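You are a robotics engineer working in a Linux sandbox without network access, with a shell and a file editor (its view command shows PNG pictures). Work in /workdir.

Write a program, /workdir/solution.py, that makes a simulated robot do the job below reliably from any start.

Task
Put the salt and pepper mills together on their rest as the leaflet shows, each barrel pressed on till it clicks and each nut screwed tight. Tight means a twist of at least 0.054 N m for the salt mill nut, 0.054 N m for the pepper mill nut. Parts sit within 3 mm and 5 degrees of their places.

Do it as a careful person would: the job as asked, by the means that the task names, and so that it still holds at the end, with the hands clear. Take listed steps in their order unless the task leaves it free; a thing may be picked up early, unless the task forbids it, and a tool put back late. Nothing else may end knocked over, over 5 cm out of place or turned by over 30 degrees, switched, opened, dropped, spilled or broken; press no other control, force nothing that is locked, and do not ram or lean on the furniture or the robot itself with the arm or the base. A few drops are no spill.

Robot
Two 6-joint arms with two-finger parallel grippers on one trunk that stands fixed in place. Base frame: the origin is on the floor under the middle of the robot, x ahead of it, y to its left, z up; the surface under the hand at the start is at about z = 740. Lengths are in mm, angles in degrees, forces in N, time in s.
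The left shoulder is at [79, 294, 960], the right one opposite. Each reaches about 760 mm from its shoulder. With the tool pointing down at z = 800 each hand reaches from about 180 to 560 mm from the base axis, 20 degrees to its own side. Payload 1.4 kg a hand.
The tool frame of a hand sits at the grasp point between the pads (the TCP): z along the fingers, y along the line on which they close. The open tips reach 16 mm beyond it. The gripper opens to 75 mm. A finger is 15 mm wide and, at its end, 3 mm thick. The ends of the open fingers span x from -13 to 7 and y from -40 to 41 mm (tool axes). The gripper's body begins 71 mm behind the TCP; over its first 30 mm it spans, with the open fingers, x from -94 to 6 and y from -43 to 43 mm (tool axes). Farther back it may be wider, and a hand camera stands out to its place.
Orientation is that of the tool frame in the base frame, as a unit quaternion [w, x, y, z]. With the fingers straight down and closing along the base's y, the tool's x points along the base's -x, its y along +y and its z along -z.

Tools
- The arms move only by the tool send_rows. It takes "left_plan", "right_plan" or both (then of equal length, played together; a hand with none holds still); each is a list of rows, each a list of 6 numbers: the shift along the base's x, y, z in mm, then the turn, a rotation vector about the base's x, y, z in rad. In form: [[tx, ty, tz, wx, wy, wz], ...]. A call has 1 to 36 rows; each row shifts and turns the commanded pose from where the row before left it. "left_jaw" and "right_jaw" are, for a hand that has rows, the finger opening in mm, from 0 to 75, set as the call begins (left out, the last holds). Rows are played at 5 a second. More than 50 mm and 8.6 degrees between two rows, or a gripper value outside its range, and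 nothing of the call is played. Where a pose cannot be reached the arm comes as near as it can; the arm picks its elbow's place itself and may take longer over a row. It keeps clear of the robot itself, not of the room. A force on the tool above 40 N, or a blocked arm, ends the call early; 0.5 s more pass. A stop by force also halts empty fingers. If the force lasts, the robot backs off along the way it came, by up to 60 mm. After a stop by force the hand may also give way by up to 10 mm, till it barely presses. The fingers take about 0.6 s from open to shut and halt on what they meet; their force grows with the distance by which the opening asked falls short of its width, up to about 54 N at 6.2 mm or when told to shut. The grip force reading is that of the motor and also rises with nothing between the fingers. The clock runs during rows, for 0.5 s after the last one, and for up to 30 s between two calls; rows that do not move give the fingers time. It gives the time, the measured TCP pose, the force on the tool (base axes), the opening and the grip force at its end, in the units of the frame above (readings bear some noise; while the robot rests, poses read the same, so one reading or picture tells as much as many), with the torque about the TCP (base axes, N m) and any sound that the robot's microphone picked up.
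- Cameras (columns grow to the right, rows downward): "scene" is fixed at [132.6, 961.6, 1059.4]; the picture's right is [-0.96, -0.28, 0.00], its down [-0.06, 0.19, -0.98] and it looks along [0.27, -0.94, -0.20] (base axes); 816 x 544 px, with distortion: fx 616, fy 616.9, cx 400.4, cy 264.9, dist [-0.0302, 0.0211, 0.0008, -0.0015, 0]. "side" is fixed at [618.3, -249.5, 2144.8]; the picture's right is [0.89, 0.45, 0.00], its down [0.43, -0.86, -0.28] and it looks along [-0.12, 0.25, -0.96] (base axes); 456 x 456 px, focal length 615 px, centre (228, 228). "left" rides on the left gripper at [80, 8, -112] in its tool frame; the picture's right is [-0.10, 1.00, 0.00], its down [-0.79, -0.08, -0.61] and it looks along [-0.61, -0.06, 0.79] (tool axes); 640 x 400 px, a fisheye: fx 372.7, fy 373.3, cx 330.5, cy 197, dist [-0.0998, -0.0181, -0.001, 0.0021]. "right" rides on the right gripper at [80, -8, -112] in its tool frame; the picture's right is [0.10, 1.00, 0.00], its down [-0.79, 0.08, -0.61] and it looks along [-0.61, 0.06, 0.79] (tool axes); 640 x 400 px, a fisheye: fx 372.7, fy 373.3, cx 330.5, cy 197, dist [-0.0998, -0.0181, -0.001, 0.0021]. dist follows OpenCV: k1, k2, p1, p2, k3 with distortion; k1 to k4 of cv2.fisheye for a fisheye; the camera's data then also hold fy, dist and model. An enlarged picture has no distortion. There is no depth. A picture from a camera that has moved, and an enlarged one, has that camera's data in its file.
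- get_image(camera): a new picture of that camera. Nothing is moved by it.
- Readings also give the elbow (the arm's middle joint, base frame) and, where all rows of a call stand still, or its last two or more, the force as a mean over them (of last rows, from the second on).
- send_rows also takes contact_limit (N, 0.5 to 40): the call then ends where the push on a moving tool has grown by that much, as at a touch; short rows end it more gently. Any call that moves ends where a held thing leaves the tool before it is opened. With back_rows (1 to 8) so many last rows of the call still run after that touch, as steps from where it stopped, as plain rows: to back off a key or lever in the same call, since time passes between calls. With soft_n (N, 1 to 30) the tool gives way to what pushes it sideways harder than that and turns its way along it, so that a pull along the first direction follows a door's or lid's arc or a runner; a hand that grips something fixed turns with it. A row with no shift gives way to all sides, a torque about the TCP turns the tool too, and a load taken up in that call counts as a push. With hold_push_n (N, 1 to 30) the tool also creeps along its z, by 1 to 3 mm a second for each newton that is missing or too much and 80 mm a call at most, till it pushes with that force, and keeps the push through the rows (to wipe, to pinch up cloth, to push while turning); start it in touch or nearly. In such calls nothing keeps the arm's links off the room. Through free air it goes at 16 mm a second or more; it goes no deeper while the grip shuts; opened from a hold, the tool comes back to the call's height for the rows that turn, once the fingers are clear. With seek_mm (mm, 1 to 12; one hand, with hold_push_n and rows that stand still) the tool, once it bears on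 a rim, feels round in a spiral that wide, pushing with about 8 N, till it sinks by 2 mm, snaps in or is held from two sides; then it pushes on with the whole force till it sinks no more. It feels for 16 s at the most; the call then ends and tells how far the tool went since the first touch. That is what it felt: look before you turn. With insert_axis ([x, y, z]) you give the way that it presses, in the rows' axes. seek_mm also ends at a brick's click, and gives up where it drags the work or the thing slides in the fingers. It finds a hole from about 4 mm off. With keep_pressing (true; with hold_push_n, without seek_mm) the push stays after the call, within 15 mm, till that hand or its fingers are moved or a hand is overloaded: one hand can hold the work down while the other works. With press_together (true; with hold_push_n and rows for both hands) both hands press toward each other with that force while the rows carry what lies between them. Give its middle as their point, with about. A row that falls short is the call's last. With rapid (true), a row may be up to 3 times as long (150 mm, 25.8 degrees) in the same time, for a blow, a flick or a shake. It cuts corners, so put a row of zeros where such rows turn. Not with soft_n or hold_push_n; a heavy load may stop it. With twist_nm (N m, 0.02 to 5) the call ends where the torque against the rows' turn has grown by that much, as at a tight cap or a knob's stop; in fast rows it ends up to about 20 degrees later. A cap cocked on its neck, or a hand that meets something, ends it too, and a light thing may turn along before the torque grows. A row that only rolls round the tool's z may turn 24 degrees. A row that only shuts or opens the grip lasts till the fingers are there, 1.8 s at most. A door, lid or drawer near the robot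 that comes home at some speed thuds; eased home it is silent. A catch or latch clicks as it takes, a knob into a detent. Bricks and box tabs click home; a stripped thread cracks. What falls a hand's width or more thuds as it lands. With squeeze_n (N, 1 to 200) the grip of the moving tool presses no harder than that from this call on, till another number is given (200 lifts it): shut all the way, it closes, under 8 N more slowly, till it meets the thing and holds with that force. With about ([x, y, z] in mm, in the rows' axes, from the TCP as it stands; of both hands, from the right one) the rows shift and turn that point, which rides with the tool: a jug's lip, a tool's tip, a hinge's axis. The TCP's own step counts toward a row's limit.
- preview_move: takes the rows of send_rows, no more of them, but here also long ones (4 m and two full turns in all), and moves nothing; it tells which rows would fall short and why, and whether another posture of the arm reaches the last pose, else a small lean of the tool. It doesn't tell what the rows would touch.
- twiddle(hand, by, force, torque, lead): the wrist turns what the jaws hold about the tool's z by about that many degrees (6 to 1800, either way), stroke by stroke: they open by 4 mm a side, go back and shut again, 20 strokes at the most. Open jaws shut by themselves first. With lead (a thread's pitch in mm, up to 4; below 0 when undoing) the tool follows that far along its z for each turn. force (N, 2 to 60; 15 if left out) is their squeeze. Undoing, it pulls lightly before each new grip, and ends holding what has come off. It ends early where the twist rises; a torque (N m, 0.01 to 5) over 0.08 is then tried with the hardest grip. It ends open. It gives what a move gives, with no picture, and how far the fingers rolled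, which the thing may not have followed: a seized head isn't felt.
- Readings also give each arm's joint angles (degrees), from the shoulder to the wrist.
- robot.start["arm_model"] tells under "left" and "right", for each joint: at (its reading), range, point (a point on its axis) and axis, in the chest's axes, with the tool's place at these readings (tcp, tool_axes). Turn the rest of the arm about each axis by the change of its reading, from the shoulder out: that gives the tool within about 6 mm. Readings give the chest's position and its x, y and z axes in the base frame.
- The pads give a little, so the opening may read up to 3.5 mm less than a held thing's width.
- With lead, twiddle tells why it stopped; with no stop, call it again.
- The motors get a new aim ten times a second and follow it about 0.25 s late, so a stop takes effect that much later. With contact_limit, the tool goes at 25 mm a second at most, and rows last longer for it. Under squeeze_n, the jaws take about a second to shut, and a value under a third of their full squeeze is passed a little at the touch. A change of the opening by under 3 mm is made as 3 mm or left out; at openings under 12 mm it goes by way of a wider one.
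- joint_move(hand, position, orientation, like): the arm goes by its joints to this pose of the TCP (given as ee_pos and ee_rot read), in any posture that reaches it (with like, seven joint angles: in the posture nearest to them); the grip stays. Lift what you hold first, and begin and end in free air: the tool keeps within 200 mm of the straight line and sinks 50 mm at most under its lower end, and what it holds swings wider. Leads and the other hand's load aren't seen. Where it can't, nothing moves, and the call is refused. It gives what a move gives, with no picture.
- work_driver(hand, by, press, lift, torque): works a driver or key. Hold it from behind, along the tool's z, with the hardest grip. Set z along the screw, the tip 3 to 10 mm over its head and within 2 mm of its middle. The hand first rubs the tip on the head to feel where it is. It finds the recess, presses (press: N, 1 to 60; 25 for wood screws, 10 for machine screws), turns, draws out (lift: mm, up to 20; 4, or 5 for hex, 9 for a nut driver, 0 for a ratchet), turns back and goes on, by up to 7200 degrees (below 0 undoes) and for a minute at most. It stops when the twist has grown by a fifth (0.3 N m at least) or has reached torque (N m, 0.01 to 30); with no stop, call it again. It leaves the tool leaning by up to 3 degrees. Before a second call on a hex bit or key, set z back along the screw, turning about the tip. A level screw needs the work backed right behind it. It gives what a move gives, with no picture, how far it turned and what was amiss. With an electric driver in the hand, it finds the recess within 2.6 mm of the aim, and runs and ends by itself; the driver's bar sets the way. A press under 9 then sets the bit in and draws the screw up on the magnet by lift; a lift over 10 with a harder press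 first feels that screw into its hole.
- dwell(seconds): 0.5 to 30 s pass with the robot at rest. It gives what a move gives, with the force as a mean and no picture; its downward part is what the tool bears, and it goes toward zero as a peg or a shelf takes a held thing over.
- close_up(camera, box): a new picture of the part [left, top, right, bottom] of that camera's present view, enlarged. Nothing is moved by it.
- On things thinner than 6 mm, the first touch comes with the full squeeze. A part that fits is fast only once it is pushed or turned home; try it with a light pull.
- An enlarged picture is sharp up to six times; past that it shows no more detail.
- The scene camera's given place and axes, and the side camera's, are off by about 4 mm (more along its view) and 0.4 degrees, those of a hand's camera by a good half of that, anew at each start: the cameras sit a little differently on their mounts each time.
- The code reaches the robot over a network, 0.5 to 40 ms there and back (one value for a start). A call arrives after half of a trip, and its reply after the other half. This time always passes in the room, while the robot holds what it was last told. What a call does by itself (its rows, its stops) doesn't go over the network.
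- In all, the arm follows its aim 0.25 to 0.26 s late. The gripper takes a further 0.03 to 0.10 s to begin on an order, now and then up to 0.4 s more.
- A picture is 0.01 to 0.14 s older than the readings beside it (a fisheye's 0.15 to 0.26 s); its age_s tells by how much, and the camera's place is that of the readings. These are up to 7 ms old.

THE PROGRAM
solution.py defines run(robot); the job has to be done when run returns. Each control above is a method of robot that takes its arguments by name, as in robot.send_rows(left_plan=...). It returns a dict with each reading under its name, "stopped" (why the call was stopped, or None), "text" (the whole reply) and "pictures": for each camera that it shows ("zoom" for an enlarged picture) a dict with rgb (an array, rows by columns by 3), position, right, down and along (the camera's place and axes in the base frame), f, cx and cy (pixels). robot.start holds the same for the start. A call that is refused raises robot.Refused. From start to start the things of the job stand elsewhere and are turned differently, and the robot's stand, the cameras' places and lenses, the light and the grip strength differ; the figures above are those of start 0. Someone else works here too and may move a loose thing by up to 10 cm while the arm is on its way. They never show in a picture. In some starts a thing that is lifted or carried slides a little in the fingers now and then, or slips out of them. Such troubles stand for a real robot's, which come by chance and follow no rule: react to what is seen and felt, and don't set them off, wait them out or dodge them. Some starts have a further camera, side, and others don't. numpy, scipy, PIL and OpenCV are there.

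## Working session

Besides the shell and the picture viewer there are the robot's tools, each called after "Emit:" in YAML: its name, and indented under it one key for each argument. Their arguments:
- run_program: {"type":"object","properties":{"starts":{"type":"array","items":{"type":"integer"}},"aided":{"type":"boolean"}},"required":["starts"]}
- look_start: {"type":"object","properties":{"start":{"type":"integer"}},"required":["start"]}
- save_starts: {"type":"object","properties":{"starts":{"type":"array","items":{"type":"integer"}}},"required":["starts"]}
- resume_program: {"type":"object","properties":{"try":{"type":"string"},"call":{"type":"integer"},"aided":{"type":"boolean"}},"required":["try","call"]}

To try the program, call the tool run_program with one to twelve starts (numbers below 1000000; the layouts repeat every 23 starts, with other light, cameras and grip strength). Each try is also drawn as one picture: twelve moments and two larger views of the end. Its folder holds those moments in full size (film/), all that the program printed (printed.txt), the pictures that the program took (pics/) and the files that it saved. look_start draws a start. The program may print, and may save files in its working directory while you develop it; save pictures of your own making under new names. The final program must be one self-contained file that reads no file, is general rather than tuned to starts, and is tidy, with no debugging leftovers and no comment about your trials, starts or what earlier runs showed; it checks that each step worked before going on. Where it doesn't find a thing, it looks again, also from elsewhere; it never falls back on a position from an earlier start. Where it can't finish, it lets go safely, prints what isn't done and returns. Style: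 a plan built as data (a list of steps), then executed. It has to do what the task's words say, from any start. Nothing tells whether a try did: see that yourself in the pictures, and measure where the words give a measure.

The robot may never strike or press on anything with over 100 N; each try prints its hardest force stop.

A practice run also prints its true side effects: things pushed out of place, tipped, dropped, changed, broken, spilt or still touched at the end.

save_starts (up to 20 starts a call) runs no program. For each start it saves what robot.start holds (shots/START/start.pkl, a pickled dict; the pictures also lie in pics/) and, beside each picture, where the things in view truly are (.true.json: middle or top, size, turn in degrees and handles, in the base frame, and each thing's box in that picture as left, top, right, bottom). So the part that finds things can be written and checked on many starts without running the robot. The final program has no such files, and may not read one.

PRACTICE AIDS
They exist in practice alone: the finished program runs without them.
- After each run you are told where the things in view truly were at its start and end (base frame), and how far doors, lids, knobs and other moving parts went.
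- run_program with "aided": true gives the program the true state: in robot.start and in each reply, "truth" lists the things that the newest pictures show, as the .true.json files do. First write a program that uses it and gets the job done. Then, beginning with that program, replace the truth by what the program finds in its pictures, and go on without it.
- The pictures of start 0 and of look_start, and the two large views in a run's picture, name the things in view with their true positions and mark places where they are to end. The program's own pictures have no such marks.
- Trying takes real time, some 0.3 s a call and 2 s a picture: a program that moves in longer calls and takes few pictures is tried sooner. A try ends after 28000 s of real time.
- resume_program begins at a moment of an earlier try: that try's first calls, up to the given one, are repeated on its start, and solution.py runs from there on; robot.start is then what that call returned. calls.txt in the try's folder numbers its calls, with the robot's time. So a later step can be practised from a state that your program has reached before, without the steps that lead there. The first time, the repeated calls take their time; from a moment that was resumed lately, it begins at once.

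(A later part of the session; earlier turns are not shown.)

```bash
cd /workdir; cat m/b_shapes.py; cat x4.py x2.py dev.py build.py
```

```text
from a_geometry import *


# ---------------------------------------------------------------- shapes of the things

Edges = namedtuple('Edges', 'points tangents')


def pick_edges(edges, chosen):
    return Edges(edges.points[chosen], edges.tangents[chosen])


def join_edges(parts):
    return Edges(*(np.concatenate(field) for field in zip(*parts)))


def moved_edges(T, edges):
    return Edges(carry(T, edges.points), edges.tangents @ np.swapaxes(T[..., :3, :3], -1, -2))


def polyline(corners, step=1.0):
    """Edge samples along straight lines from corner to corner."""
    parts = []
    for a, b in itertools.pairwise(np.array(corners, float)):
        count = max(1, round(np.linalg.norm(b - a) / step))
        parts.append(Edges(a + (b - a) * ((np.arange(count) + 0.5) / count)[:, None], np.tile(unit(b - a), (count, 1))))
    return join_edges(parts)


def arc(centre, radius, step, start=0.0, sweep=2 * np.pi):
    count = max(3, round(radius * sweep / step))
    a = start + sweep * (np.arange(count) + 0.5) / count
    return Edges(centre + radius * np.c_[np.cos(a), np.sin(a), 0 * a], np.c_[-np.sin(a), np.cos(a), 0 * a])


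def grid(*axes):
    return np.stack(np.meshgrid(*axes, indexing='ij'), -1).reshape(-1, len(axes))


def box_corners(low, high):
    return grid(*zip(low, high)).astype(float)


def box_edges(low, high, eye, step=1.0):
    """The edges of a box that border on a face turned to the eye."""
    parts = []
    for a, b in itertools.combinations(box_corners(low, high), 2):
        shared = a == b
        if shared.sum() == 2 and (shared & np.where(a == low, eye < a, eye > a)).any():
            parts.append(polyline([a, b], step))
    return join_edges(parts)


def evened(edges, eye, centre, step):
    """One sample at the most for each small cell of the view from the eye."""
    cells = np.round(unit(edges.points - eye) * np.linalg.norm(eye - centre) / step) @ [1, 4e3, 16e6]
    return pick_edges(edges, np.sort(np.unique(cells, return_index=True)[1]))


class Hull:
    """The convex hull of some corners."""

    def __init__(self, corners):
        self.corners = np.array(corners, float)
        self.planes = np.unique(np.round(ConvexHull(corners).equations, 4), axis=0)

    def distance(self, points):
        return (points @ self.planes[:, :3].T + self.planes[:, 3]).max(-1)

    def hides(self, eye, points, grow=-0.1):
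        slope = (points - eye) @ self.planes[:, :3].T
        slope[np.abs(slope) < 1e-9] = 1e-9
        cut = (grow - self.planes[:, :3] @ eye - self.planes[:, 3]) / slope
        return np.where(slope < 0, cut, 0).max(1) < np.where(slope > 0, cut, 1).min(1).clip(None, 1)


class Block(Hull):
    """A box with the lines that mark it out in a picture; they repeat every period round its z."""
    round = False
    key_period = None

    def __init__(self, low, high, lines, period):
        super().__init__(box_corners(low, high))
        self.lines, self.period = join_edges(lines), period
        self.centre, self.restings = self.corners.mean(0), [np.eye(4)]
        self.skin = grid(*(np.linspace(a, b, round((b - a) / 10) + 1) for a, b in zip(low[:2], high[:2])), high[2:])

    def edges(self, eye, key=None):
        return self.lines


class Lathe:
    """A turned part, given by its section as (radius, height) corners, counter-clockwise.

    A keyed part also has features that repeat every key_period round its axis; key(eye) gives their edges.
    The bands (radius, bottom, top) are the cylinders that the hand has to keep clear of.
    """
    round = True

    def __init__(self, section, key=None, key_period=None, bands=None):
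        self.section = np.array(section, float)
        self.key, self.key_period = key, key_period
        self.radius, self.height = self.section.max(0)
        self.bands = bands or [(self.radius, 0, self.height)]
        self.corners = box_corners((-self.radius, -self.radius, 0), (self.radius, self.radius, self.height))
        self.centre = self.corners.mean(0)
        self.sides = np.roll(self.section, -1, 0) - self.section
        self.normals = unit(self.sides[:, ::-1] * [1, -1])
        self.sharp = (self.normals * np.roll(self.normals, 1, 0)).sum(1) < 0.85
        self.step = min(1.3, self.radius / 12)
        self.side_of, self.part_of = self._spread(np.linalg.norm(self.sides, axis=1) / self.step)
        self.corner_of, turn = self._spread(self.section[:, 0] * 2 * np.pi / self.step)
        self.angle_of = 2 * np.pi * turn
        self.solid = np.zeros((int(self.height * 10) + 21, int(self.radius * 10) + 11), np.uint8)
        cv2.fillPoly(self.solid, [np.round((self.section + [0, 1]) * 10).astype(np.int32)], 1)
        self.solid = cv2.erode(self.solid, np.ones((3, 3), np.uint8))
        self.skin = np.concatenate([arc((0, 0, z), radius, 9).points for radius, bottom, top in self.bands
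                                    for z in np.linspace(bottom, top, int((top - bottom) / 9) + 2)])
        self.restings = self._restings()

    def _restings(self):
        """The ways in which it can lie on a level top, upright first."""
        heights, radii = np.nonzero(self.solid)
        balance = np.array([0, np.average(heights, weights=radii) / 10 - 1])
        hull, poses = ConvexHull(np.r_[self.section, self.section * [-1, 1]]), []
        for (a, b), (out, up, offset) in zip(hull.points[hull.simplices], hull.equations):
            if out > -1e-6 and (balance - a) @ (b - a) > 0 > (balance - b) @ (b - a):
                poses.append(shift(z=-offset) @ spin(1, np.arctan2(abs(out), -up)))
        return [shift(x=-carry(T, self.centre[None])[0, 0]) @ T for T in sorted(poses, key=tilt)]

    @staticmethod
    def _spread(counts):
        counts = np.ceil(counts).astype(int)
        return np.repeat(np.arange(len(counts)), counts), np.concatenate([(np.arange(n) + 0.5) / max(n, 1) for n in counts])

    def hides(self, eye, points):
        ray = unit(eye - points)
        a = np.maximum((ray[:, :2] ** 2).sum(1), 1e-6)
        b = (ray[:, :2] * points[:, :2]).sum(1) / a
        half = np.sqrt(np.maximum(b ** 2 - ((points[:, :2] ** 2).sum(1) - self.radius ** 2) / a, 0))
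        ends = np.sort((np.array([0, self.height]) - points[:, 2:]) / (ray[:, 2:] + 1e-9), axis=1)
        first, last = np.maximum(np.maximum(-b - half, ends[:, 0]), 0.5), np.minimum(-b + half, ends[:, 1])
        X = points[:, None] + ray[:, None] * (first[:, None] + (last - first)[:, None] * np.linspace(0, 1, 24) ** 1.5)[..., None]
        rows = np.clip(X[..., 2] * 10 + 10.5, 0, self.solid.shape[0] - 1).astype(int)
        columns = np.minimum(np.hypot(X[..., 0], X[..., 1]) * 10 + 0.5, self.solid.shape[1] - 1).astype(int)
        return (last > first) & self.solid[rows, columns].any(1)

    def turned_edges(self, eye):
        """The outline and the creases of the turned body, hidden or not."""
        out, bearing = np.hypot(eye[0], eye[1]), np.arctan2(eye[1], eye[0])
        at = self.section[self.side_of] + self.sides[self.side_of] * self.part_of[:, None]
        normal = self.normals[self.side_of]
        cosine = (at[:, 0] * normal[:, 0] - normal[:, 1] * (eye[2] - at[:, 1])) / (normal[:, 0] * out + 1e-9)
        grazed = (np.abs(cosine) < 1) & (normal[:, 0] > 0)
        along = unit(self.sides[self.side_of[grazed]])
        parts = []
        for sign in (1, -1):
            a = bearing + sign * np.arccos(cosine[grazed])
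            parts.append(Edges(*(np.c_[v[:, 0] * np.cos(a), v[:, 0] * np.sin(a), v[:, 1]] for v in (at[grazed], along))))
        at = self.section[self.corner_of]
        to_eye = np.c_[out * np.cos(self.angle_of - bearing) - at[:, 0], eye[2] - at[:, 1]]
        after, before = ((to_eye * self.normals[self.corner_of - k]).sum(1) > 0 for k in (0, 1))
        shown = (after != before) | (self.sharp[self.corner_of] & after)
        at, a = at[shown], self.angle_of[shown]
        parts.append(Edges(np.c_[at[:, 0] * np.cos(a), at[:, 0] * np.sin(a), at[:, 1]], np.c_[-np.sin(a), np.cos(a), 0 * a]))
        return join_edges(parts)

    def edges(self, eye, key=None):
        edges = self.turned_edges(eye)
        return evened(pick_edges(edges, ~self.hides(eye, edges.points)), eye, self.centre, self.step)

    def key_edges(self, eye, angle):
        turns = spin(2, angle + np.arange(0, 2 * np.pi - 0.01, self.key_period))
        return join_edges([moved_edges(T, self.key(self, eye @ T[:3, :3])) for T in turns])

    def distance(self, points):
        out, best = np.hypot(points[..., 0], points[..., 1]), np.inf
        for radius, bottom, top in self.bands:
            a, b = out - radius, np.maximum(bottom - points[..., 2], points[..., 2] - top)
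            best = np.minimum(best, np.hypot(np.maximum(a, 0), np.maximum(b, 0)) + np.minimum(np.maximum(a, b), 0))
        return best


class Shaft(Lathe):
    """The shaft: turned at both ends, with a square bar between them."""

    def edges(self, eye, key=None):
        edges = super().edges(eye)
        if key is None:
            return edges
        z = edges.points[:, 2]
        return join_edges([pick_edges(edges, (z < BAR_BOTTOM - 0.1) | (z > BAR_TOP + 0.1)), self.key_edges(eye, key)])


def slot_edges(shape, eye):
    """The walls of a slot in the foot's spigot, and the side of the bridge below it."""
    parts = [polyline([(BRIDGE, -10, BRIDGE_TOP), (BRIDGE, 10, BRIDGE_TOP)], 1.0)]
    for y in (-SLOT / 2, SLOT / 2):
        parts.append(polyline([(18, y, 28), (21.3, y, 28)], 0.4))
        if eye[1] * y < y * y:
            parts.append(polyline([(17, y, 20), (22.3, y, 20)], 0.8))
        for x in (17, 22.3):
            if eye[1] * y < y * y or (eye[0] > x) == (x > 20):
                parts.append(polyline([(x, y, 20), (x, y, 27)], 0.8))
    edges = join_edges(parts)
    return pick_edges(edges, ~shape.hides(eye, edges.points + 6 * unit(eye - edges.points)))


def lug_edges(shape, eye):
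    edges = box_edges((16.9, -LUG / 2, LUG_BOTTOM), (LUG_OUT, LUG / 2, LUG_TOP), eye, 0.5)
    return pick_edges(edges, ~shape.hides(eye, edges.points))


def square_hole_edges(shape, eye):
    return polyline([(SQUARE / 2, -SQUARE / 2, 36), (SQUARE / 2, SQUARE / 2, 36)], 0.4)


def bar_edges(shape, eye):
    a = BAR / 2
    edges = join_edges([polyline([(a, a, BAR_BOTTOM), (a, a, BAR_TOP)], 1.1), polyline([(a, -a, BAR_TOP), (a, a, BAR_TOP)], 1.1)])
    return pick_edges(edges, np.full(len(edges.points), eye[0] > a or eye[1] > a))


def rounded_rectangle(a, b, z, radius):
    lines = []
    for k, (x, y) in enumerate(((1, 1), (-1, 1), (-1, -1), (1, -1))):
        lines.append(arc((x * (a - radius), y * (b - radius), z), radius, 2.0, k * np.pi / 2, np.pi / 2))
        ends = [(x * a, radius - b, z), (x * a, b - radius, z)] if x == y else [(radius - a, y * b, z), (a - radius, y * b, z)]
        lines.append(polyline(ends, 2.0))
    return lines


def rest_lines():
    """The rest's outline, its two recesses and the dot beside each."""
    circles = [arc((x + dx, y, 20), radius, 2.0) for x in (-50, 50) for dx, y, radius in ((0, 9.5, 28.15), (-28, -36, 8))]
    return rounded_rectangle(100, 52, 20, 12.4) + circles


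def finger_lines():
    """The outline of the open fingertips as the hand's camera sees it."""
    corners = (((5.2, 37.5, 12.7), (-6.6, 37.5, 11.7), (-27.1, 37.5, -15.7)),
               ((5.55, 40.23, 13.5), (5.9, 41.83, 3.3), (6.5, 44.37, -13.7)), ((5.2, 37.7, 12.7), (5.2, 38.9, 12.7)))
    return [polyline(np.array(line) * (1, sign, 1), step) for sign in (-1, 1) for line, step in zip(corners, (1, 1, 0.2))]


SLOT, LUG, LUG_BOTTOM, LUG_TOP, LUG_OUT, SQUARE = 6.8, 5.8, 5.2, 11.3, 21.5, 6.4
BRIDGE, BRIDGE_TOP, BAR, BAR_BOTTOM, BAR_TOP = 8.6, 4.0, 5.85, 25.5, 138.0
SHAPES = {
    'rest': Block((-100, -52, 0), (100, 52, 20), rest_lines(), 2 * np.pi),
    'holder': Block((-62, -26, 0), (62, 26, 18), rounded_rectangle(62, 26, 18, 5), np.pi),
    'fingers': Block((-28, -45, -16), (7, 45, 16), finger_lines(), 2 * np.pi),
    'foot': Lathe([(3.2, 0), (26.2, 0), (27, 0.8), (27, 20), (22.5, 20), (22.5, 27), (21.5, 28), (18.25, 28), (17.25, 27),
                   (17.25, 16), (13, 16), (13, 4), (4.3, 4), (3.2, 3)], slot_edges, np.pi, [(27, 0, 20), (22.5, 20, 28)]),
    'shaft': Shaft([(0, 0), (2.2, 0), (3, 0.8), (3, 3.6), (11.4, 3.6), (11.4, 8), (6.35, BAR_BOTTOM), (3.6, BAR_BOTTOM), (3.6, BAR_TOP),
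                    (2.4, BAR_TOP), (2.4, 149.3), (1.7, 150), (0, 150)], bar_edges, np.pi / 2, [(11.4, 4, 26), (4.2, 0, 150)]),
    'ring': Lathe([(13, 0), (16.2, 0), (17, 0.8), (17, 22), (10.5, 22), (10.5, 14), (12.3, 0.8)], lug_edges, np.pi,
                  [(17, 0, 22), (LUG_OUT, LUG_BOTTOM, LUG_TOP)]),
    'sleeve': Lathe([(5.5, 0), (7.5, 0), (7.5, 22), (5.5, 22), (4.5, 21), (4.5, 1)]),
    'barrel': Lathe([(23.8, 0), (27, 0), (27, 12), (25.8, 20), (24, 28), (22.9, 36), (22.2, 44), (22.05, 52), (22.5, 60),
                     (23.4, 68), (24.8, 76), (25.5, 81), (25, 84), (16, 84), (16, 60), (17.3, 10), (23.8, 10)],
                    bands=[(27, 0, 24), (24, 24, 72), (25.5, 72, 84)]),
    'collar': Lathe([(6, 0), (14.2, 0), (15, 0.8), (15, 7), (21, 7), (21, 10), (12, 10), (12, 18), (11, 19), (4.5, 19),
                     (4.5, 1.5)], bands=[(21, 0, 10), (12, 10, 19)]),
    'head': Lathe([(0, 0), (24, 0), (25.2, 3), (25.7, 7), (25.9, 12), (26, 17), (25.35, 22), (23.9, 26), (21.55, 29),
                   (18.8, 32), (11, 34.7), (6, 35.7), (0, 36)], square_hole_edges, np.pi / 2),
    'nut': Lathe([(0, 0), (7.3, 0), (7.3, 3), (9.8, 5), (9.8, 15), (7, 18), (0, 18)]),
}

# How each part is handled. seat: its height over the floor of the recess. entries: the heights above the seat
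# at which it enters another thing closely. slides: the height at which it may be let go. grips: the heights on the part
# at which it is taken from its top and from its bottom. width: its width there.
Handling = namedtuple('Handling', 'seat entries slides grips width')
PARTS = {
    'foot': Handling(0, [(7, 'rest')], 3, (17.5, 6), 54),
    'shaft': Handling(0.7, [(12, 'foot')], 2.5, (72, 72), 6),
    'ring': Handling(16, [(12, 'foot')], 4.3, (20.5, 2), 34),
    'sleeve': Handling(27.5, [(124, 'shaft')], 35, (15, 7), 15),
    'barrel': Handling(20, [(8, 'foot')], 9.5, (46, 46), 46),
    'collar': Handling(97, [(54, 'shaft'), (7, 'barrel')], 3.5, (20, -1.5), 28),
    'head': Handling(107, [(44, 'shaft')], 5, (14, 12), 52),
    'nut': Handling(143, [(8, 'shaft')], 9.5, (12, 8), 19.6),
}
HOVER, SHAFT_TIP = 40, 151
def experiment(job,mill,holder,arm,on_nut,angle):
    head,nut=mill.parts['head'],mill.parts['nut']; V=STATE['variant']
    def stroke(squeeze,**options):
        centre=nut.pose[:3,3]; T=shift(*centre)@on_nut
        arm.settle(T)
        arm.hold(6,jaw=0,squeeze_n=squeeze); w0=arm.wrench; op=arm.opening; gf=arm.reply[f'{arm.side}_grip_force']; done=angle
        try: job.swing(arm,centre,T,angle,3,**options)
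        except Trouble as t:
            done=-step_between(T,arm.hand.pose)[5]%(2*np.pi); done=done if done<angle+.3 else 0; log('   stopped after',done/DEG,t)
        w1=arm.wrench; arm.hold(2); w2=arm.wrench; cracked='crack' in arm.reply['text']
        arm.hold(4,jaw=42); w3=arm.wrench
        job.swing(arm,centre,swung(centre,-done)@T,-done-1e-3,step=15*DEG,rapid=True)
        arm.rebase(0.5)
        nut.loosen(spread(0.2,0.2,1,0.2,0.2,0))
        job.scene.look(arm,nut,head)
        gap=(inverse(head.pose)@nut.pose)[2,3]-36
        log(f'STROKE sq {squeeze} {options} open {op} gf {gf} gap {gap:.2f} Mz {w0[5]:.0f} {w1[5]:.0f} {w2[5]:.0f} {w3[5]:.0f} F',w2[:3],'holder',holder.opening,holder.wrench[5],'TRUE',truth(nut.centre))
        return gap
    for held in (False,True):
        if held:
            holder.hold(6,jaw=0,squeeze_n=32); holder.station,holder.stationed=holder.hand.pose,True; log('HOLDER',holder.opening,holder.wrench)
        gaps=[]
        while len(gaps)<(3 if not held and V%3 else 2600*DEG/angle+4) and not (len(gaps)>3 and gaps[-4]-gaps[-1]<0.25):
            gaps.append(stroke(7,**(dict(twist_nm=0.08) if held and V%2 and len(gaps) in (1,2) else {})))
    if V%2: stroke(20,twist_nm=0.06); stroke(20,twist_nm=0.1)
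    for squeeze in (4,7,10,15,22,32,50): stroke(squeeze)
def run(robot):
    V=STATE['variant']=int(abs(robot.start['left_ee_pos'][0]*10+robot.start['right_ee_pos'][1]*10))%12; STATE['limit']=3000
    job=Job(Tap(robot)); mill='pepper' if V%4==3 else 'salt'; log('VARIANT',V,mill)
    try:
        reason=job.work([step for step in PLAN if not step.arguments or step.arguments[0]==mill])
        log('END',reason); print('FAIL' if reason else 'DONE',STATE['k'],reason)
    except Exception as e:
        log(traceback.format_exc()[-1200:]); print('CRASH',STATE['k'],repr(e))
    print(V,mill,f'real {time.time()-T0:.0f}',STATE['tap'].n,'calls; troubles',STATE.get('troubles',0))
def run(robot):
    t0=time.time(); first=0
    if RESUME: job=restore(robot,f'/workdir/runs/{RESUME[0]}/ck_{RESUME[1]}.pkl'); first=RESUME[1]
    else: job=Job(Tap(robot))
    try:
        for k,step in list(enumerate(PLAN))[first:LAST]:
            checkpoint(job,k); log('=====',k,step.words,f'clock {STATE["tap"].clock:.0f} real {time.time()-t0:.0f} cpu {time.process_time():.0f}')
            reason=job.attempt(step)
            if reason: print('FAIL',k,step.words,reason); log('FAIL',reason); break
        else: checkpoint(job,k+1); log('===== end',k+1); print('DONE')
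    except Exception as e:
        log(traceback.format_exc()[-1200:]); print('CRASH',k,step.words,repr(e))
    print(f'real {time.time()-t0:.0f}',STATE['tap'].n,'calls; troubles',STATE.get('troubles',0))
# ---- development harness (never part of the final program)
import pickle, time, sys, io, os, traceback
np.set_printoptions(precision=1,suppress=True,linewidth=220)
T0=time.time(); LOG=None; STATE=dict(view=None,n=0,im=None,tap=None)
def log(*a):
    global LOG
    if LOG is None: LOG=open('log.txt','w')
    t=STATE['tap']; print(f"[{t.n if t else 0}]",*a,file=LOG,flush=True)
class Tap:
    def __init__(s,robot,n=0):
        s.robot=robot; s.start=robot.start; s.Refused=robot.Refused; s.f=open('tap.pkl','wb'); s.n=n; s.t={}; STATE['tap']=s; s.clock=0
        s.put('start',{},robot.start)
    def put(s,name,kw,r):
        r=dict(r); r['pictures']={k:dict(v,rgb=None) for k,v in r.get('pictures',{}).items()}
        pickle.dump((name,kw,r),s.f); s.f.flush()
    def __getattr__(s,name):
        def call(**kw):
            t=time.time(); r=getattr(s.robot,name)(**kw); s.n+=1; a=s.t.setdefault(name,[0,0]); a[0]+=1; a[1]+=round(time.time()-t,1)
            s.put(name,kw,r); s.clock=r.get('clock',s.clock)
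            if r.get('truth'): STATE['truth']=r['truth']
            extra=[l for l in r['text'].split('\n') if re.search('sound|click|thud|crack|leant|reach|slid|left the|heard',l)]
            if r['stopped'] or (extra and name!='preview_move'): log('!!',name,r['stopped'],' | '.join(extra)[:300])
            return r
        return call
def canvas(view):
    if STATE['view'] is not view:
        STATE['view']=view; STATE['n']+=1; STATE['im']=(255*(view.rgb[...,::-1]/255.)**.7).astype(np.uint8).copy(); STATE['row']=0
    return STATE['im']
def draw(view,T,points,col,text=None):
    im=canvas(view)
    for u in view.project(carry(T,points)): im[max(0,min(639,int(u[1]+.5))):int(u[1]+2.5),max(0,int(u[0]+.5)):int(u[0]+2.5)]=col
    if text: STATE['row']+=1; cv2.putText(im,text,(4,640-20*STATE['row']+10),0,.65,(0,255,255),2)
    os.makedirs('v',exist_ok=True); cv2.imwrite(f"v/{STATE['n']:03d}.jpg",im,[cv2.IMWRITE_JPEG_QUALITY,85])
def tw(x): return np.r_[x[:3],np.degrees(x[3:])]
def truth(near,radius=45):
    t=STATE.get('truth') or []
    if isinstance(t,dict): t=t.get('things',[])
    return ' '.join(f"{x['name'].split()[-1]}({x['centre'][0]},{x['centre'][1]},{x['centre'][2]} y{x['yaw']} t{x['tilt']})" for x in t if 'centre' in x and np.hypot(*(np.array(x['centre'][:2])-near[:2]))<radius)
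def note(tag,*a):
    if tag=='TROUBLE': STATE['troubles']=STATE.get('troubles',0)+1
    if tag=='observe':
        arm,view,thing,F,moved=a; d=step_between(thing.pose,arm.camera.pose@F.pose)
        draw(view,F.pose,F.points,(0,255,0) if F.support>.3 else (0,0,255),f'{thing.kind} {F.support:.2f}')
        log(f"v{STATE['n']} {arm.side[0]} see {thing.kind} {F.support:.2f} s{F.surprise:.0f} n{len(F.points)} d{tw(d)[:5]}",'MOVED' if moved else '')
    elif tag=='key':
        view,thing,T,votes=a; draw(view,T,thing.shape.key_edges(inverse(T)[:3,3],thing.key).points,(255,0,255))
        v=np.roll(votes,-votes.argmax()); log(f"    key {thing.key/DEG:.1f} now {votes.argmax()*.5:.1f} peak {votes.max():.0f} next {v[16:-16].max():.0f} world {heading(thing.keyed_pose)/DEG:.1f}")
    elif tag=='inspect':
        hint,best,close=a; canvas(close); draw(close,np.eye(4),np.zeros((0,3)),0,f'hint {hint.kind} {hint.support:.2f}')
        log(f"v{STATE['n']} inspect {hint.kind} {hint.support:.2f} at {hint.pose[:2,3]} ->",[(b.kind,round(float(b.support),2),round(float(b.evidence),1)) for b in best[:3]])
    elif tag=='things':
        for t in sorted(a[0].scene.things,key=lambda t:t.kind): log('THING',t.kind,t.centre,f'key {heading(t.keyed_pose)/DEG:.0f} sup',np.round(t.supports,2).tolist(),'tone',np.array(t.tones))
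        for arm in a[0].arms: log(arm.side,*(arm.hand.errors/Hand.UNITS)[:2],arm.camera.local[:3,3])
        cv2.imwrite('busy.png',cv2.resize(np.clip(a[0].scene.busy.reshape(66,-1)*2500,0,255).astype(np.uint8)[::-1,::-1],None,fx=5,fy=5,interpolation=0))
    elif tag=='plan':
        part,arm,g,c1,c=a; log(f'PLAN {part.kind} at {part.centre} {arm.side} pitch {PITCHES[tuple(g)]/DEG:.0f} bearing {BEARINGS[tuple(g)]/DEG:.0f} pick {c1:.1f} total {c:.1f}')
    elif tag=='grip':
        arm,part=a; log('grip',part.kind,arm.opening,'force',arm.wrench[:3],'pads on part',carry(inverse(part.pose)@arm.hand.pose,GRIP_POINT[None])[0])
    elif tag=='lower':
        arm,h,T,push=a; log(f'  lower {h:.1f} p{push:.0f} miss',arm.miss(T,arm.held.local[:3,3]),'F',arm.wrench[:3])
    elif tag=='line_up':
        arm,T,part=a; log('line_up miss',arm.miss(T,part.local[:3,3]),'turn',tw(step_between(T,arm.hand.pose))[3:])
    elif tag=='wiggle': log('  wiggle',f'{a[1]:.1f} -> {a[2]:.1f}',a[0].wrench[:3])
    elif tag=='stroke': c=a[0]; log(f'STROKE hold {c[0].side} pitch {np.degrees(np.arccos(-c[1][2,2])):.0f} turn pitch {np.degrees(np.arccos(-c[3][2,2])):.0f} angle {c[4]/DEG:.0f} merit {a[1]:.0f}')
    elif tag=='watch':
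        idle,cost,T,point,arm=a; s1=point-(T@idle.camera.local)[:3,3]; s2=point-arm.camera.pose[:3,3]
        log(f'WATCH cost {cost:.1f} dist {np.linalg.norm(s1):.0f} from vertical {np.degrees(np.arccos(-unit(s1)[2])):.0f} own {np.degrees(np.arccos(-unit(s2)[2])):.0f} apart {np.degrees(np.arccos(unit(s1)@unit(s2))):.0f}')
    elif tag=='step':
        job,step,tries=a; k=PLAN.index(step)
        if not tries: checkpoint(job,k)
        if not tries or STATE.get('k')!=k: log('=====',k,step.words,f'clock {STATE["tap"].clock:.0f} real {time.time()-T0:.0f} cpu {time.process_time():.0f}')
        STATE['k']=k
        if time.time()-T0>STATE.get('limit',1e9): raise Hopeless('time is up')
    elif tag=='met': log('met',a[1])
    elif tag=='seated':
        job,mill,part=a; log('SEATED',mill.name,part.kind,tw(to_twist(inverse(job.seat_pose(mill,part.kind))@part.pose))[:3],f'tilt {tilt(part.pose)/DEG:.1f}','TRUE',truth(part.centre))
    else: log(tag,*a)
class Pk(pickle.Pickler):
    def persistent_id(s,o):
        if isinstance(o,Tap): return ('tap',)
        if isinstance(o,type) and globals().get(o.__name__) is o and o.__name__ in ('Job','Mill','Scene','Belief','Thing','Frame','Hand','Arm','Planner','Place'): return ('cls',o.__name__)
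        if isinstance(o,(Hull,Lathe)): return ('shape',[k for k,v in SHAPES.items() if v is o][0])
class Un(pickle.Unpickler):
    def persistent_load(s,p): return STATE['tap'] if p[0]=='tap' else globals()[p[1]] if p[0]=='cls' else SHAPES[p[1]]
def checkpoint(job,name):
    for arm in job.arms: arm.reply=dict(arm.reply,pictures={})
    with open(f'ck_{name}.pkl','wb') as f: pickle.dump(STATE['tap'].n,f); Pk(f).dump(job)
def restore(robot,path):
    f=open(path,'rb'); n=pickle.load(f); Tap(robot,n); job=Un(f).load()
    return job
import sys,glob,re
# usage: build.py final | build.py driver.py LAST [run step]
src=''
for f in sorted(glob.glob('/workdir/m/[a-z]_*.py')):
    src+=re.sub(r'^from [a-z]_\w+ import \*\n','',open(f).read(),flags=re.M)
if sys.argv[1]=='final':
    src=re.sub(r'^ *note\(.*\)\n','',src,flags=re.M)
else:
    R=(sys.argv[3],int(sys.argv[4])) if len(sys.argv)>3 else None
    src+='\n'+open('/workdir/dev.py').read()+f'\nLAST={sys.argv[2]}\nRESUME={R!r}\n'+open('/workdir/'+sys.argv[1]).read()
    if R:
        import pickle; print('resume at call',pickle.load(open(f'/workdir/runs/{R[0]}/ck_{R[1]}.pkl','rb')))
open('/workdir/solution.py','w').write(src); compile(src,'solution.py','exec'); print(len(src.split('\n')),'lines')
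```

```bash
cd /workdir; cat m/a_geometry.py | grep -v '^$' | cut -c1-170; cat tr.sh lg.sh lr.sh ed.py
```

```text
"""Put the salt and pepper mills together on their rest.
The hand cameras find the parts by fitting edge models to enlarged pictures. The same fits calibrate
the soft arms as they work. The job is a list of steps; each is planned, done and then checked by eye.
Lengths are in mm, forces in N and angles in rad unless a name says otherwise.
"""
import itertools
import re
from collections import Counter, namedtuple
import cv2
import numpy as np
from scipy.linalg import block_diag
from scipy.ndimage import gaussian_filter1d
from scipy.spatial import ConvexHull, cKDTree
from scipy.spatial.distance import cdist
from scipy.spatial.transform import Rotation
DEG = np.pi / 180
TABLE = 740.0
UP = np.array([0.0, 0.0, 1.0])
class Trouble(Exception):
    """A move or a check did not come out as planned."""
class NoPath(Trouble):
    """An arm has no free way to a pose, and has not moved."""
class Hopeless(Exception):
    """Trying again would not help."""
# ---------------------------------------------------------------- rigid motions
def unit(v):
    return v / (np.linalg.norm(v, axis=-1, keepdims=True) + 1e-12)
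def wrap(angle, period=2 * np.pi):
    return (angle + period / 2) % period - period / 2
def spin(axis, angle):
    """Poses that turn about a coordinate axis, one for each angle."""
    angle = np.asarray(angle, float)
    i, j = (axis + 1) % 3, (axis + 2) % 3
    out = np.zeros(angle.shape + (4, 4))
    out[..., axis, axis] = out[..., 3, 3] = 1
    out[..., i, i] = out[..., j, j] = np.cos(angle)
    out[..., j, i] = np.sin(angle)
    out[..., i, j] = -np.sin(angle)
    return out
def shift(x=0.0, y=0.0, z=0.0):
    """Poses that shift, one for each set of distances."""
    x, y, z = np.broadcast_arrays(x, y, z)
    out = np.zeros(x.shape + (4, 4)) + np.eye(4)
    out[..., 0, 3], out[..., 1, 3], out[..., 2, 3] = x, y, z
    return out
def pose(position, rotation):
    out = np.eye(4)
    out[:3, :3], out[:3, 3] = rotation, position
    return out
def inverse(T):
    out = np.array(T)
    out[..., :3, :3] = np.swapaxes(T[..., :3, :3], -1, -2)
    out[..., :3, 3] = -np.einsum('...ji,...j->...i', T[..., :3, :3], T[..., :3, 3])
    return out
def carry(T, points):
    """The points as moved by each pose."""
    return points @ np.swapaxes(T[..., :3, :3], -1, -2) + T[..., None, :3, 3]
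def from_twist(x):
    return pose(x[:3], cv2.Rodrigues(np.array(x[3:], float))[0])
def to_twist(T):
    return np.r_[T[:3, 3], Rotation.from_matrix(T[:3, :3]).as_rotvec()]
def adjoint(T):
    """Takes a small twist from the frame T to the frame that T is given in."""
    out = np.zeros((6, 6))
    out[:3, :3] = out[3:, 3:] = T[:3, :3]
    out[:3, 3:] = np.cross(T[:3, 3], T[:3, :3].T).T
    return out
def between(A, B, part):
    """The pose that lies this part of the way from A to B."""
    return A @ from_twist(to_twist(inverse(A) @ B) * part)
def aligned(T, axis):
    """T, turned about its origin by the least angle that puts its z along the axis."""
    turn = np.cross(T[:3, 2], axis)
    turn = unit(turn) * np.arctan2(np.linalg.norm(turn), T[:3, 2] @ axis)
    return pose(T[:3, 3], cv2.Rodrigues(turn)[0] @ T[:3, :3])
def swung(centre, angle):
    """The motions that turn things about the upright line through the centre, one for each angle."""
    return shift(*centre) @ spin(2, angle) @ shift(*-centre)
def tilt(T):
    return np.arccos(np.clip(T[2, 2], -1, 1))
def heading(T):
    return np.arctan2(T[1, 0], T[0, 0])
def tool_turn(yaw, pitch):
    """The tool pointing down, then leant by pitch toward the direction yaw."""
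    return spin(2, yaw) @ spin(1, np.pi - pitch)
# ---------------------------------------------------------------- the arms' build
SIDES = {'left': -1, 'right': 1}
JOINT_LOW = np.array([-148, -88, 2, -88, 2, -118]) * DEG
JOINT_HIGH = np.array([173, 118, 175, 88, 178, 118]) * DEG
STIFFNESS = np.array([80, 80, 80, 11, 10, 10]) * 1000.0
UPPER_ARM, FOREARM, WRIST, HAND = 264.0, np.array([-60.0, 0, 245]), 74.0, np.array([44.0, 0, 166.5])
MASSES = (0, 1.47, 1.0, 0.47, 0.4, 0.6)
def shoulder(side):
    return np.array([60.0, -300.0 * SIDES[side], 960.0])
def links(side, q):
    """The frames of the six joints and of the tool, for each set of joint angles."""
    m = SIDES[side]
    frames = [shift(*shoulder(side)) @ spin(2, m * q[..., 0])]
    frames.append(frames[-1] @ shift(x=20) @ spin(1, q[..., 1]))
    frames.append(frames[-1] @ shift(z=UPPER_ARM) @ spin(1, q[..., 2]))
    frames.append(frames[-1] @ shift(*FOREARM) @ spin(1, q[..., 3]))
    frames.append(frames[-1] @ shift(z=WRIST) @ spin(0, m * (q[..., 4] - np.pi / 2)))
    frames.append(frames[-1] @ spin(2, m * q[..., 5]))
    frames.append(frames[-1] @ shift(*HAND))
    return frames
def forward(side, q):
    return links(side, q)[-1]
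def joint_twists(side, q):
    """One column for each joint: the twist, in base axes about the origin, that a turn of it gives."""
    m = SIDES[side]
    frames = links(side, q)
    axes = np.array([s * F[:3, k] for F, k, s in zip(frames, (2, 1, 1, 1, 0, 2), (m, 1, 1, 1, m, m))])
    return np.r_[np.cross([F[:3, 3] for F in frames[:6]], axes).T, axes.T]
def jacobian(side, q):
    """One column for each joint: the shift of the TCP and the turn of the tool, in base axes."""
    return adjoint(shift(*-forward(side, q)[:3, 3])) @ joint_twists(side, q)
def rises(side, q, point):
    """How fast each joint raises a point of the hand."""
    return (adjoint(shift(*-carry(forward(side, q), point[None])[0])) @ joint_twists(side, q))[2]
def gravity_torques(side, q):
    at = [F[:3, 3] for F in links(side, q)]
    centres = [at[0], (at[1] + at[2]) / 2, (at[2] + at[3]) / 2, 0.3 * at[3] + 0.7 * at[4], at[4],
               carry(forward(side, q), np.array([[-38.0, 0, -100]]))[0]]
    twists = joint_twists(side, q)
    rise = twists[2] + np.cross(twists[3:].T[None], np.array(centres)[:, None])[..., 2]
    return -9.81e-3 * (np.tril(rise) * np.array(MASSES)[:, None]).sum(0)
def joints_for(side, T):
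    """Joint angles for each tool pose, and the room that they leave: below 0 it is out of reach."""
    m = SIDES[side]
    wrist = T[..., :3, 3] - T[..., :3, :3] @ HAND - shoulder(side)
    swing = np.arctan2(wrist[..., 1], wrist[..., 0])
    L = spin(2, -swing) @ T
    nod = np.arctan2(L[..., 0, 2], L[..., 2, 2]) % (2 * np.pi)
    out = np.hypot(wrist[..., 0], wrist[..., 1]) - 20 - WRIST * np.sin(nod)
    high = wrist[..., 2] - WRIST * np.cos(nod)
    length = np.linalg.norm(FOREARM)
    cosine = (out ** 2 + high ** 2 - UPPER_ARM ** 2 - length ** 2) / (2 * UPPER_ARM * length)
    bend = np.arccos(np.clip(cosine, -1, 1))
    q2 = np.arctan2(out, high) - np.arctan2(length * np.sin(bend), UPPER_ARM + length * np.cos(bend))
    q3 = bend + np.arctan2(-FOREARM[0], FOREARM[2])
    q = np.stack([m * swing, q2, q3, nod - q2 - q3, np.pi / 2 - m * np.arcsin(np.clip(L[..., 1, 2], -1, 1)),
                  m * np.arctan2(L[..., 1, 0], L[..., 1, 1])], -1)
    room = np.minimum(q - JOINT_LOW, JOINT_HIGH - q).min(-1)
    return q, np.minimum(room, np.where(cosine < 1, 0.6 * (bend - 6 * DEG), -1))
#!/bin/bash
# tr.sh RUN : troubles of all starts
for d in /workdir/runs/$1_start*; do awk -v s=${d##*start} '/=====/{k=$3} /TROUBLE|thud|crack|Traceback|END [a-z]/{sub(/TROUBLE /,""); l=substr($0,index($0,"]")+2); if(l!=p) print "s" s, "k" k, substr($0,1,'${2:-130}'); p=l}' $d/log.txt; done
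#!/bin/bash
# lg.sh run step [max lines]
sed -n "/===== $2 /,\$p" /workdir/runs/$1/log.txt | grep -v "^  File\|^    [a-z~^]\|^     *[~^]" | cut -c1-140 | grep -v "${4:-zzzz}" | head -${3:-100}
#!/bin/bash
# lr.sh run from to [exclude]
awk -F'[][]' -v a=$2 -v b=$3 '$2>=a && $2<=b' /workdir/runs/$1/log.txt | grep -v "${4:-zzzz}" | sed -E 's/ +/ /g; s/\[ /[/g' | cut -c1-${5:-150}
def sub(f,a,b,n=1):
    f='/workdir/'+f; s=open(f).read(); assert s.count(a)==n,(f,a,s.count(a)); open(f,'w').write(s.replace(a,b))
def cut(f,a,b,new):
    "replace from the start of a up to the start of b"
    f='/workdir/'+f; s=open(f).read(); assert s.count(a)==1,(f,a,s.count(a)); i=s.index(a); j=s.index(b,i+1) if b else len(s); open(f,'w').write(s[:i]+new+s[j:])
```

```bash
cd /workdir; grep -h "STROKE" runs/022_start0/log.txt | cut -c1-170 | sed 's/TRUE.*//' | head -50; ls runs/022_start0
```

```text
[541] STROKE hold right pitch 84 turn pitch 6 angle 220 merit 12
[566] STROKE sq 7 {} open 19.4 gf 9.1 gap 4.42 Mz 10 10 -10 30 F [ 0.5 -0.7  3.1] holder 74.5 0.0 
[577] STROKE sq 7 {} open 19.2 gf 10.1 gap 3.83 Mz 0 20 10 10 F [-0.8  0.1  1.6] holder 74.5 0.0 
[584] STROKE sq 7 {} open 19.4 gf 11.3 gap 3.34 Mz 0 20 40 20 F [-0.1 -0.   1.9] holder 74.5 0.0 
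[591] STROKE sq 7 {} open 18.9 gf 8.2 gap 2.95 Mz 20 10 10 20 F [ 0.3 -0.7  3.6] holder 74.5 0.0 
[602] STROKE sq 7 {} open 19.4 gf 6.0 gap 2.72 Mz 0 30 40 0 F [ 0.4 -0.7  3.2] holder 74.5 0.0 
[610] STROKE sq 7 {} open 18.9 gf 8.7 gap 2.41 Mz -30 -10 0 -20 F [-0.3  0.6  2.7] holder 74.5 0.0 
[617] STROKE sq 7 {} open 18.9 gf 11.1 gap 1.79 Mz 40 30 0 30 F [ 0.5 -0.9  2.4] holder 74.5 0.0 
[628] STROKE sq 7 {} open 19.2 gf 6.6 gap 1.64 Mz 10 30 30 -80 F [-0.7  0.5  1.7] holder 74.5 0.0 
[635] STROKE sq 7 {} open 18.9 gf 9.6 gap 1.07 Mz 0 30 30 -40 F [ 0.5 -0.6  3.6] holder 74.5 0.0 
[646] STROKE sq 7 {} open 19.2 gf 5.7 gap 0.91 Mz -30 10 10 -50 F [ 0.4 -0.8  3.7] holder 74.5 0.0 
[657] STROKE sq 7 {} open 19.7 gf 5.9 gap 0.92 Mz 0 30 -10 -10 F [ 0.2 -0.4  3.1] holder 74.5 0.0 
[664] STROKE sq 7 {} open 19.2 gf 4.5 gap 0.90 Mz 20 40 40 -40 F [-0.3  0.2  1.9] holder 74.5 0.0 
[676] STROKE sq 7 {} open 19.2 gf 9.7 gap 2.61 Mz 10 290 240 -10 F [ 0.8 -0.8  3.8] holder 51.0 20.0 
[684] STROKE sq 7 {} open 18.9 gf 8.8 gap 2.00 Mz -10 70 100 -30 F [ 1.8 -0.9  1.8] holder 51.0 20.0 
[695] STROKE sq 7 {} open 19.7 gf 7.0 gap 1.41 Mz 50 80 50 -80 F [1.1 0.6 1.6] holder 51.0 20.0 
[704] STROKE sq 7 {} open 19.2 gf 10.1 gap 1.04 Mz 10 70 60 -60 F [ 1.9 -0.8  1.7] holder 51.0 20.0 
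[710] STROKE sq 7 {} open 19.4 gf 10.2 gap 1.10 Mz 10 80 90 -70 F [ 1.3 -0.3  1.6] holder 51.0 20.0 
[716] STROKE sq 7 {} open 19.4 gf 11.2 gap 0.92 Mz 10 90 20 -50 F [ 1.8 -0.5  1.5] holder 51.0 20.0 
[725] STROKE sq 7 {} open 19.4 gf 9.7 gap 0.88 Mz -10 40 70 -40 F [1.6 0.1 2. ] holder 51.0 20.0 
[736] STROKE sq 4 {} open 19.7 gf 6.1 gap 0.88 Mz -10 30 10 -80 F [ 1.1 -0.1  1.9] holder 51.0 20.0 
[745] STROKE sq 7 {} open 19.2 gf 5.8 gap 0.98 Mz -10 100 60 -50 F [1.1 0.6 0.9] holder 51.0 20.0 
[756] STROKE sq 10 {} open 19.7 gf 6.4 gap 1.40 Mz 20 100 60 -30 F [ 0.3 -0.3  2.2] holder 51.0 20.0 
[765] STROKE sq 15 {} open 18.9 gf 11.8 gap 1.27 Mz -30 130 100 20 F [ 0.8 -0.4  2.5] holder 51.0 20.0 
[776] STROKE sq 22 {} open 19.2 gf 19.0 gap 1.03 Mz 60 140 150 -20 F [ 0.8 -0.5  1.9] holder 51.0 20.0 
[783] STROKE sq 32 {} open 18.9 gf 30.1 gap 1.06 Mz 10 200 190 -40 F [ 1.1 -1.1  1.7] holder 51.0 20.0 
[801] STROKE hold right pitch 84 turn pitch 18 angle 150 merit 10
[819] STROKE sq 7 {} open 19.4 gf 6.4 gap -0.49 Mz 20 20 20 30 F [-1.2 -0.   1.1] holder 74.8 20.0 
[826] STROKE sq 7 {} open 19.7 gf 6.7 gap -0.51 Mz -10 -10 -40 40 F [-1.1  0.2  1.6] holder 74.8 20.0 
[833] STROKE sq 7 {} open 19.2 gf 5.9 gap -0.31 Mz 30 20 40 -30 F [-1.   0.6  2.3] holder 74.8 20.0 
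[840] STROKE sq 7 {} open 19.2 gf 5.0 gap -0.24 Mz -20 30 40 -70 F [-1.1  0.5  1.4] holder 74.8 20.0 
[848] STROKE sq 7 {} open 19.7 gf 5.8 gap -0.04 Mz 0 40 90 10 F [-0.9  0.4  0.5] holder 51.0 0.0 
[855] STROKE sq 7 {} open 19.4 gf 11.3 gap -0.02 Mz -10 40 80 30 F [-0.9  0.7  0.6] holder 51.0 0.0 
[862] STROKE sq 7 {} open 19.7 gf 6.4 gap -0.02 Mz -30 40 90 30 F [-1.2  0.7  0.2] holder 51.0 0.0 
[873] STROKE sq 7 {} open 19.7 gf 6.3 gap 0.02 Mz -20 50 50 -10 F [-0.7  0.5  0.2] holder 51.0 0.0 
[880] STROKE sq 4 {} open 19.7 gf 6.1 gap 0.15 Mz 20 60 60 -30 F [-0.7  0.3  0. ] holder 51.0 0.0 
[887] STROKE sq 7 {} open 19.4 gf 11.1 gap 0.12 Mz -40 70 70 0 F [-0.7  0.8 -0.1] holder 51.0 0.0 
[896] STROKE sq 10 {} open 19.4 gf 10.3 gap 0.20 Mz -30 70 60 40 F [-0.8  0.1  1.1] holder 51.0 0.0 
[903] STROKE sq 15 {} open 19.4 gf 14.7 gap 0.18 Mz -30 80 100 20 F [-0.6  0.5  1. ] holder 51.0 0.0 
[910] STROKE sq 22 {} open 19.2 gf 19.2 gap 0.21 Mz -10 150 90 20 F [-0.6  0.3  1.1] holder 51.0 0.0 
[917] STROKE sq 32 {} open 18.9 gf 29.8 gap 0.22 Mz -50 220 210 20 F [-0.9  0.2  2.2] holder 51.0 0.0 
[923] STROKE sq 50 {} open 18.9 gf 53.9 gap 0.30 Mz 0 450 430 50 F [-0.7 -0.1  2.1] holder 51.0 0.0 
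busy.png
calls.txt
ck_0.pkl
ck_1.pkl
ck_11.pkl
ck_12.pkl
ck_15.pkl
ck_17.pkl
ck_19.pkl
ck_2.pkl
ck_20.pkl
ck_23.pkl
ck_3.pkl
ck_5.pkl
ck_7.pkl
ck_9.pkl
film
film.png
log.txt
pics
printed.txt
solution.py
tap.pkl
v
```

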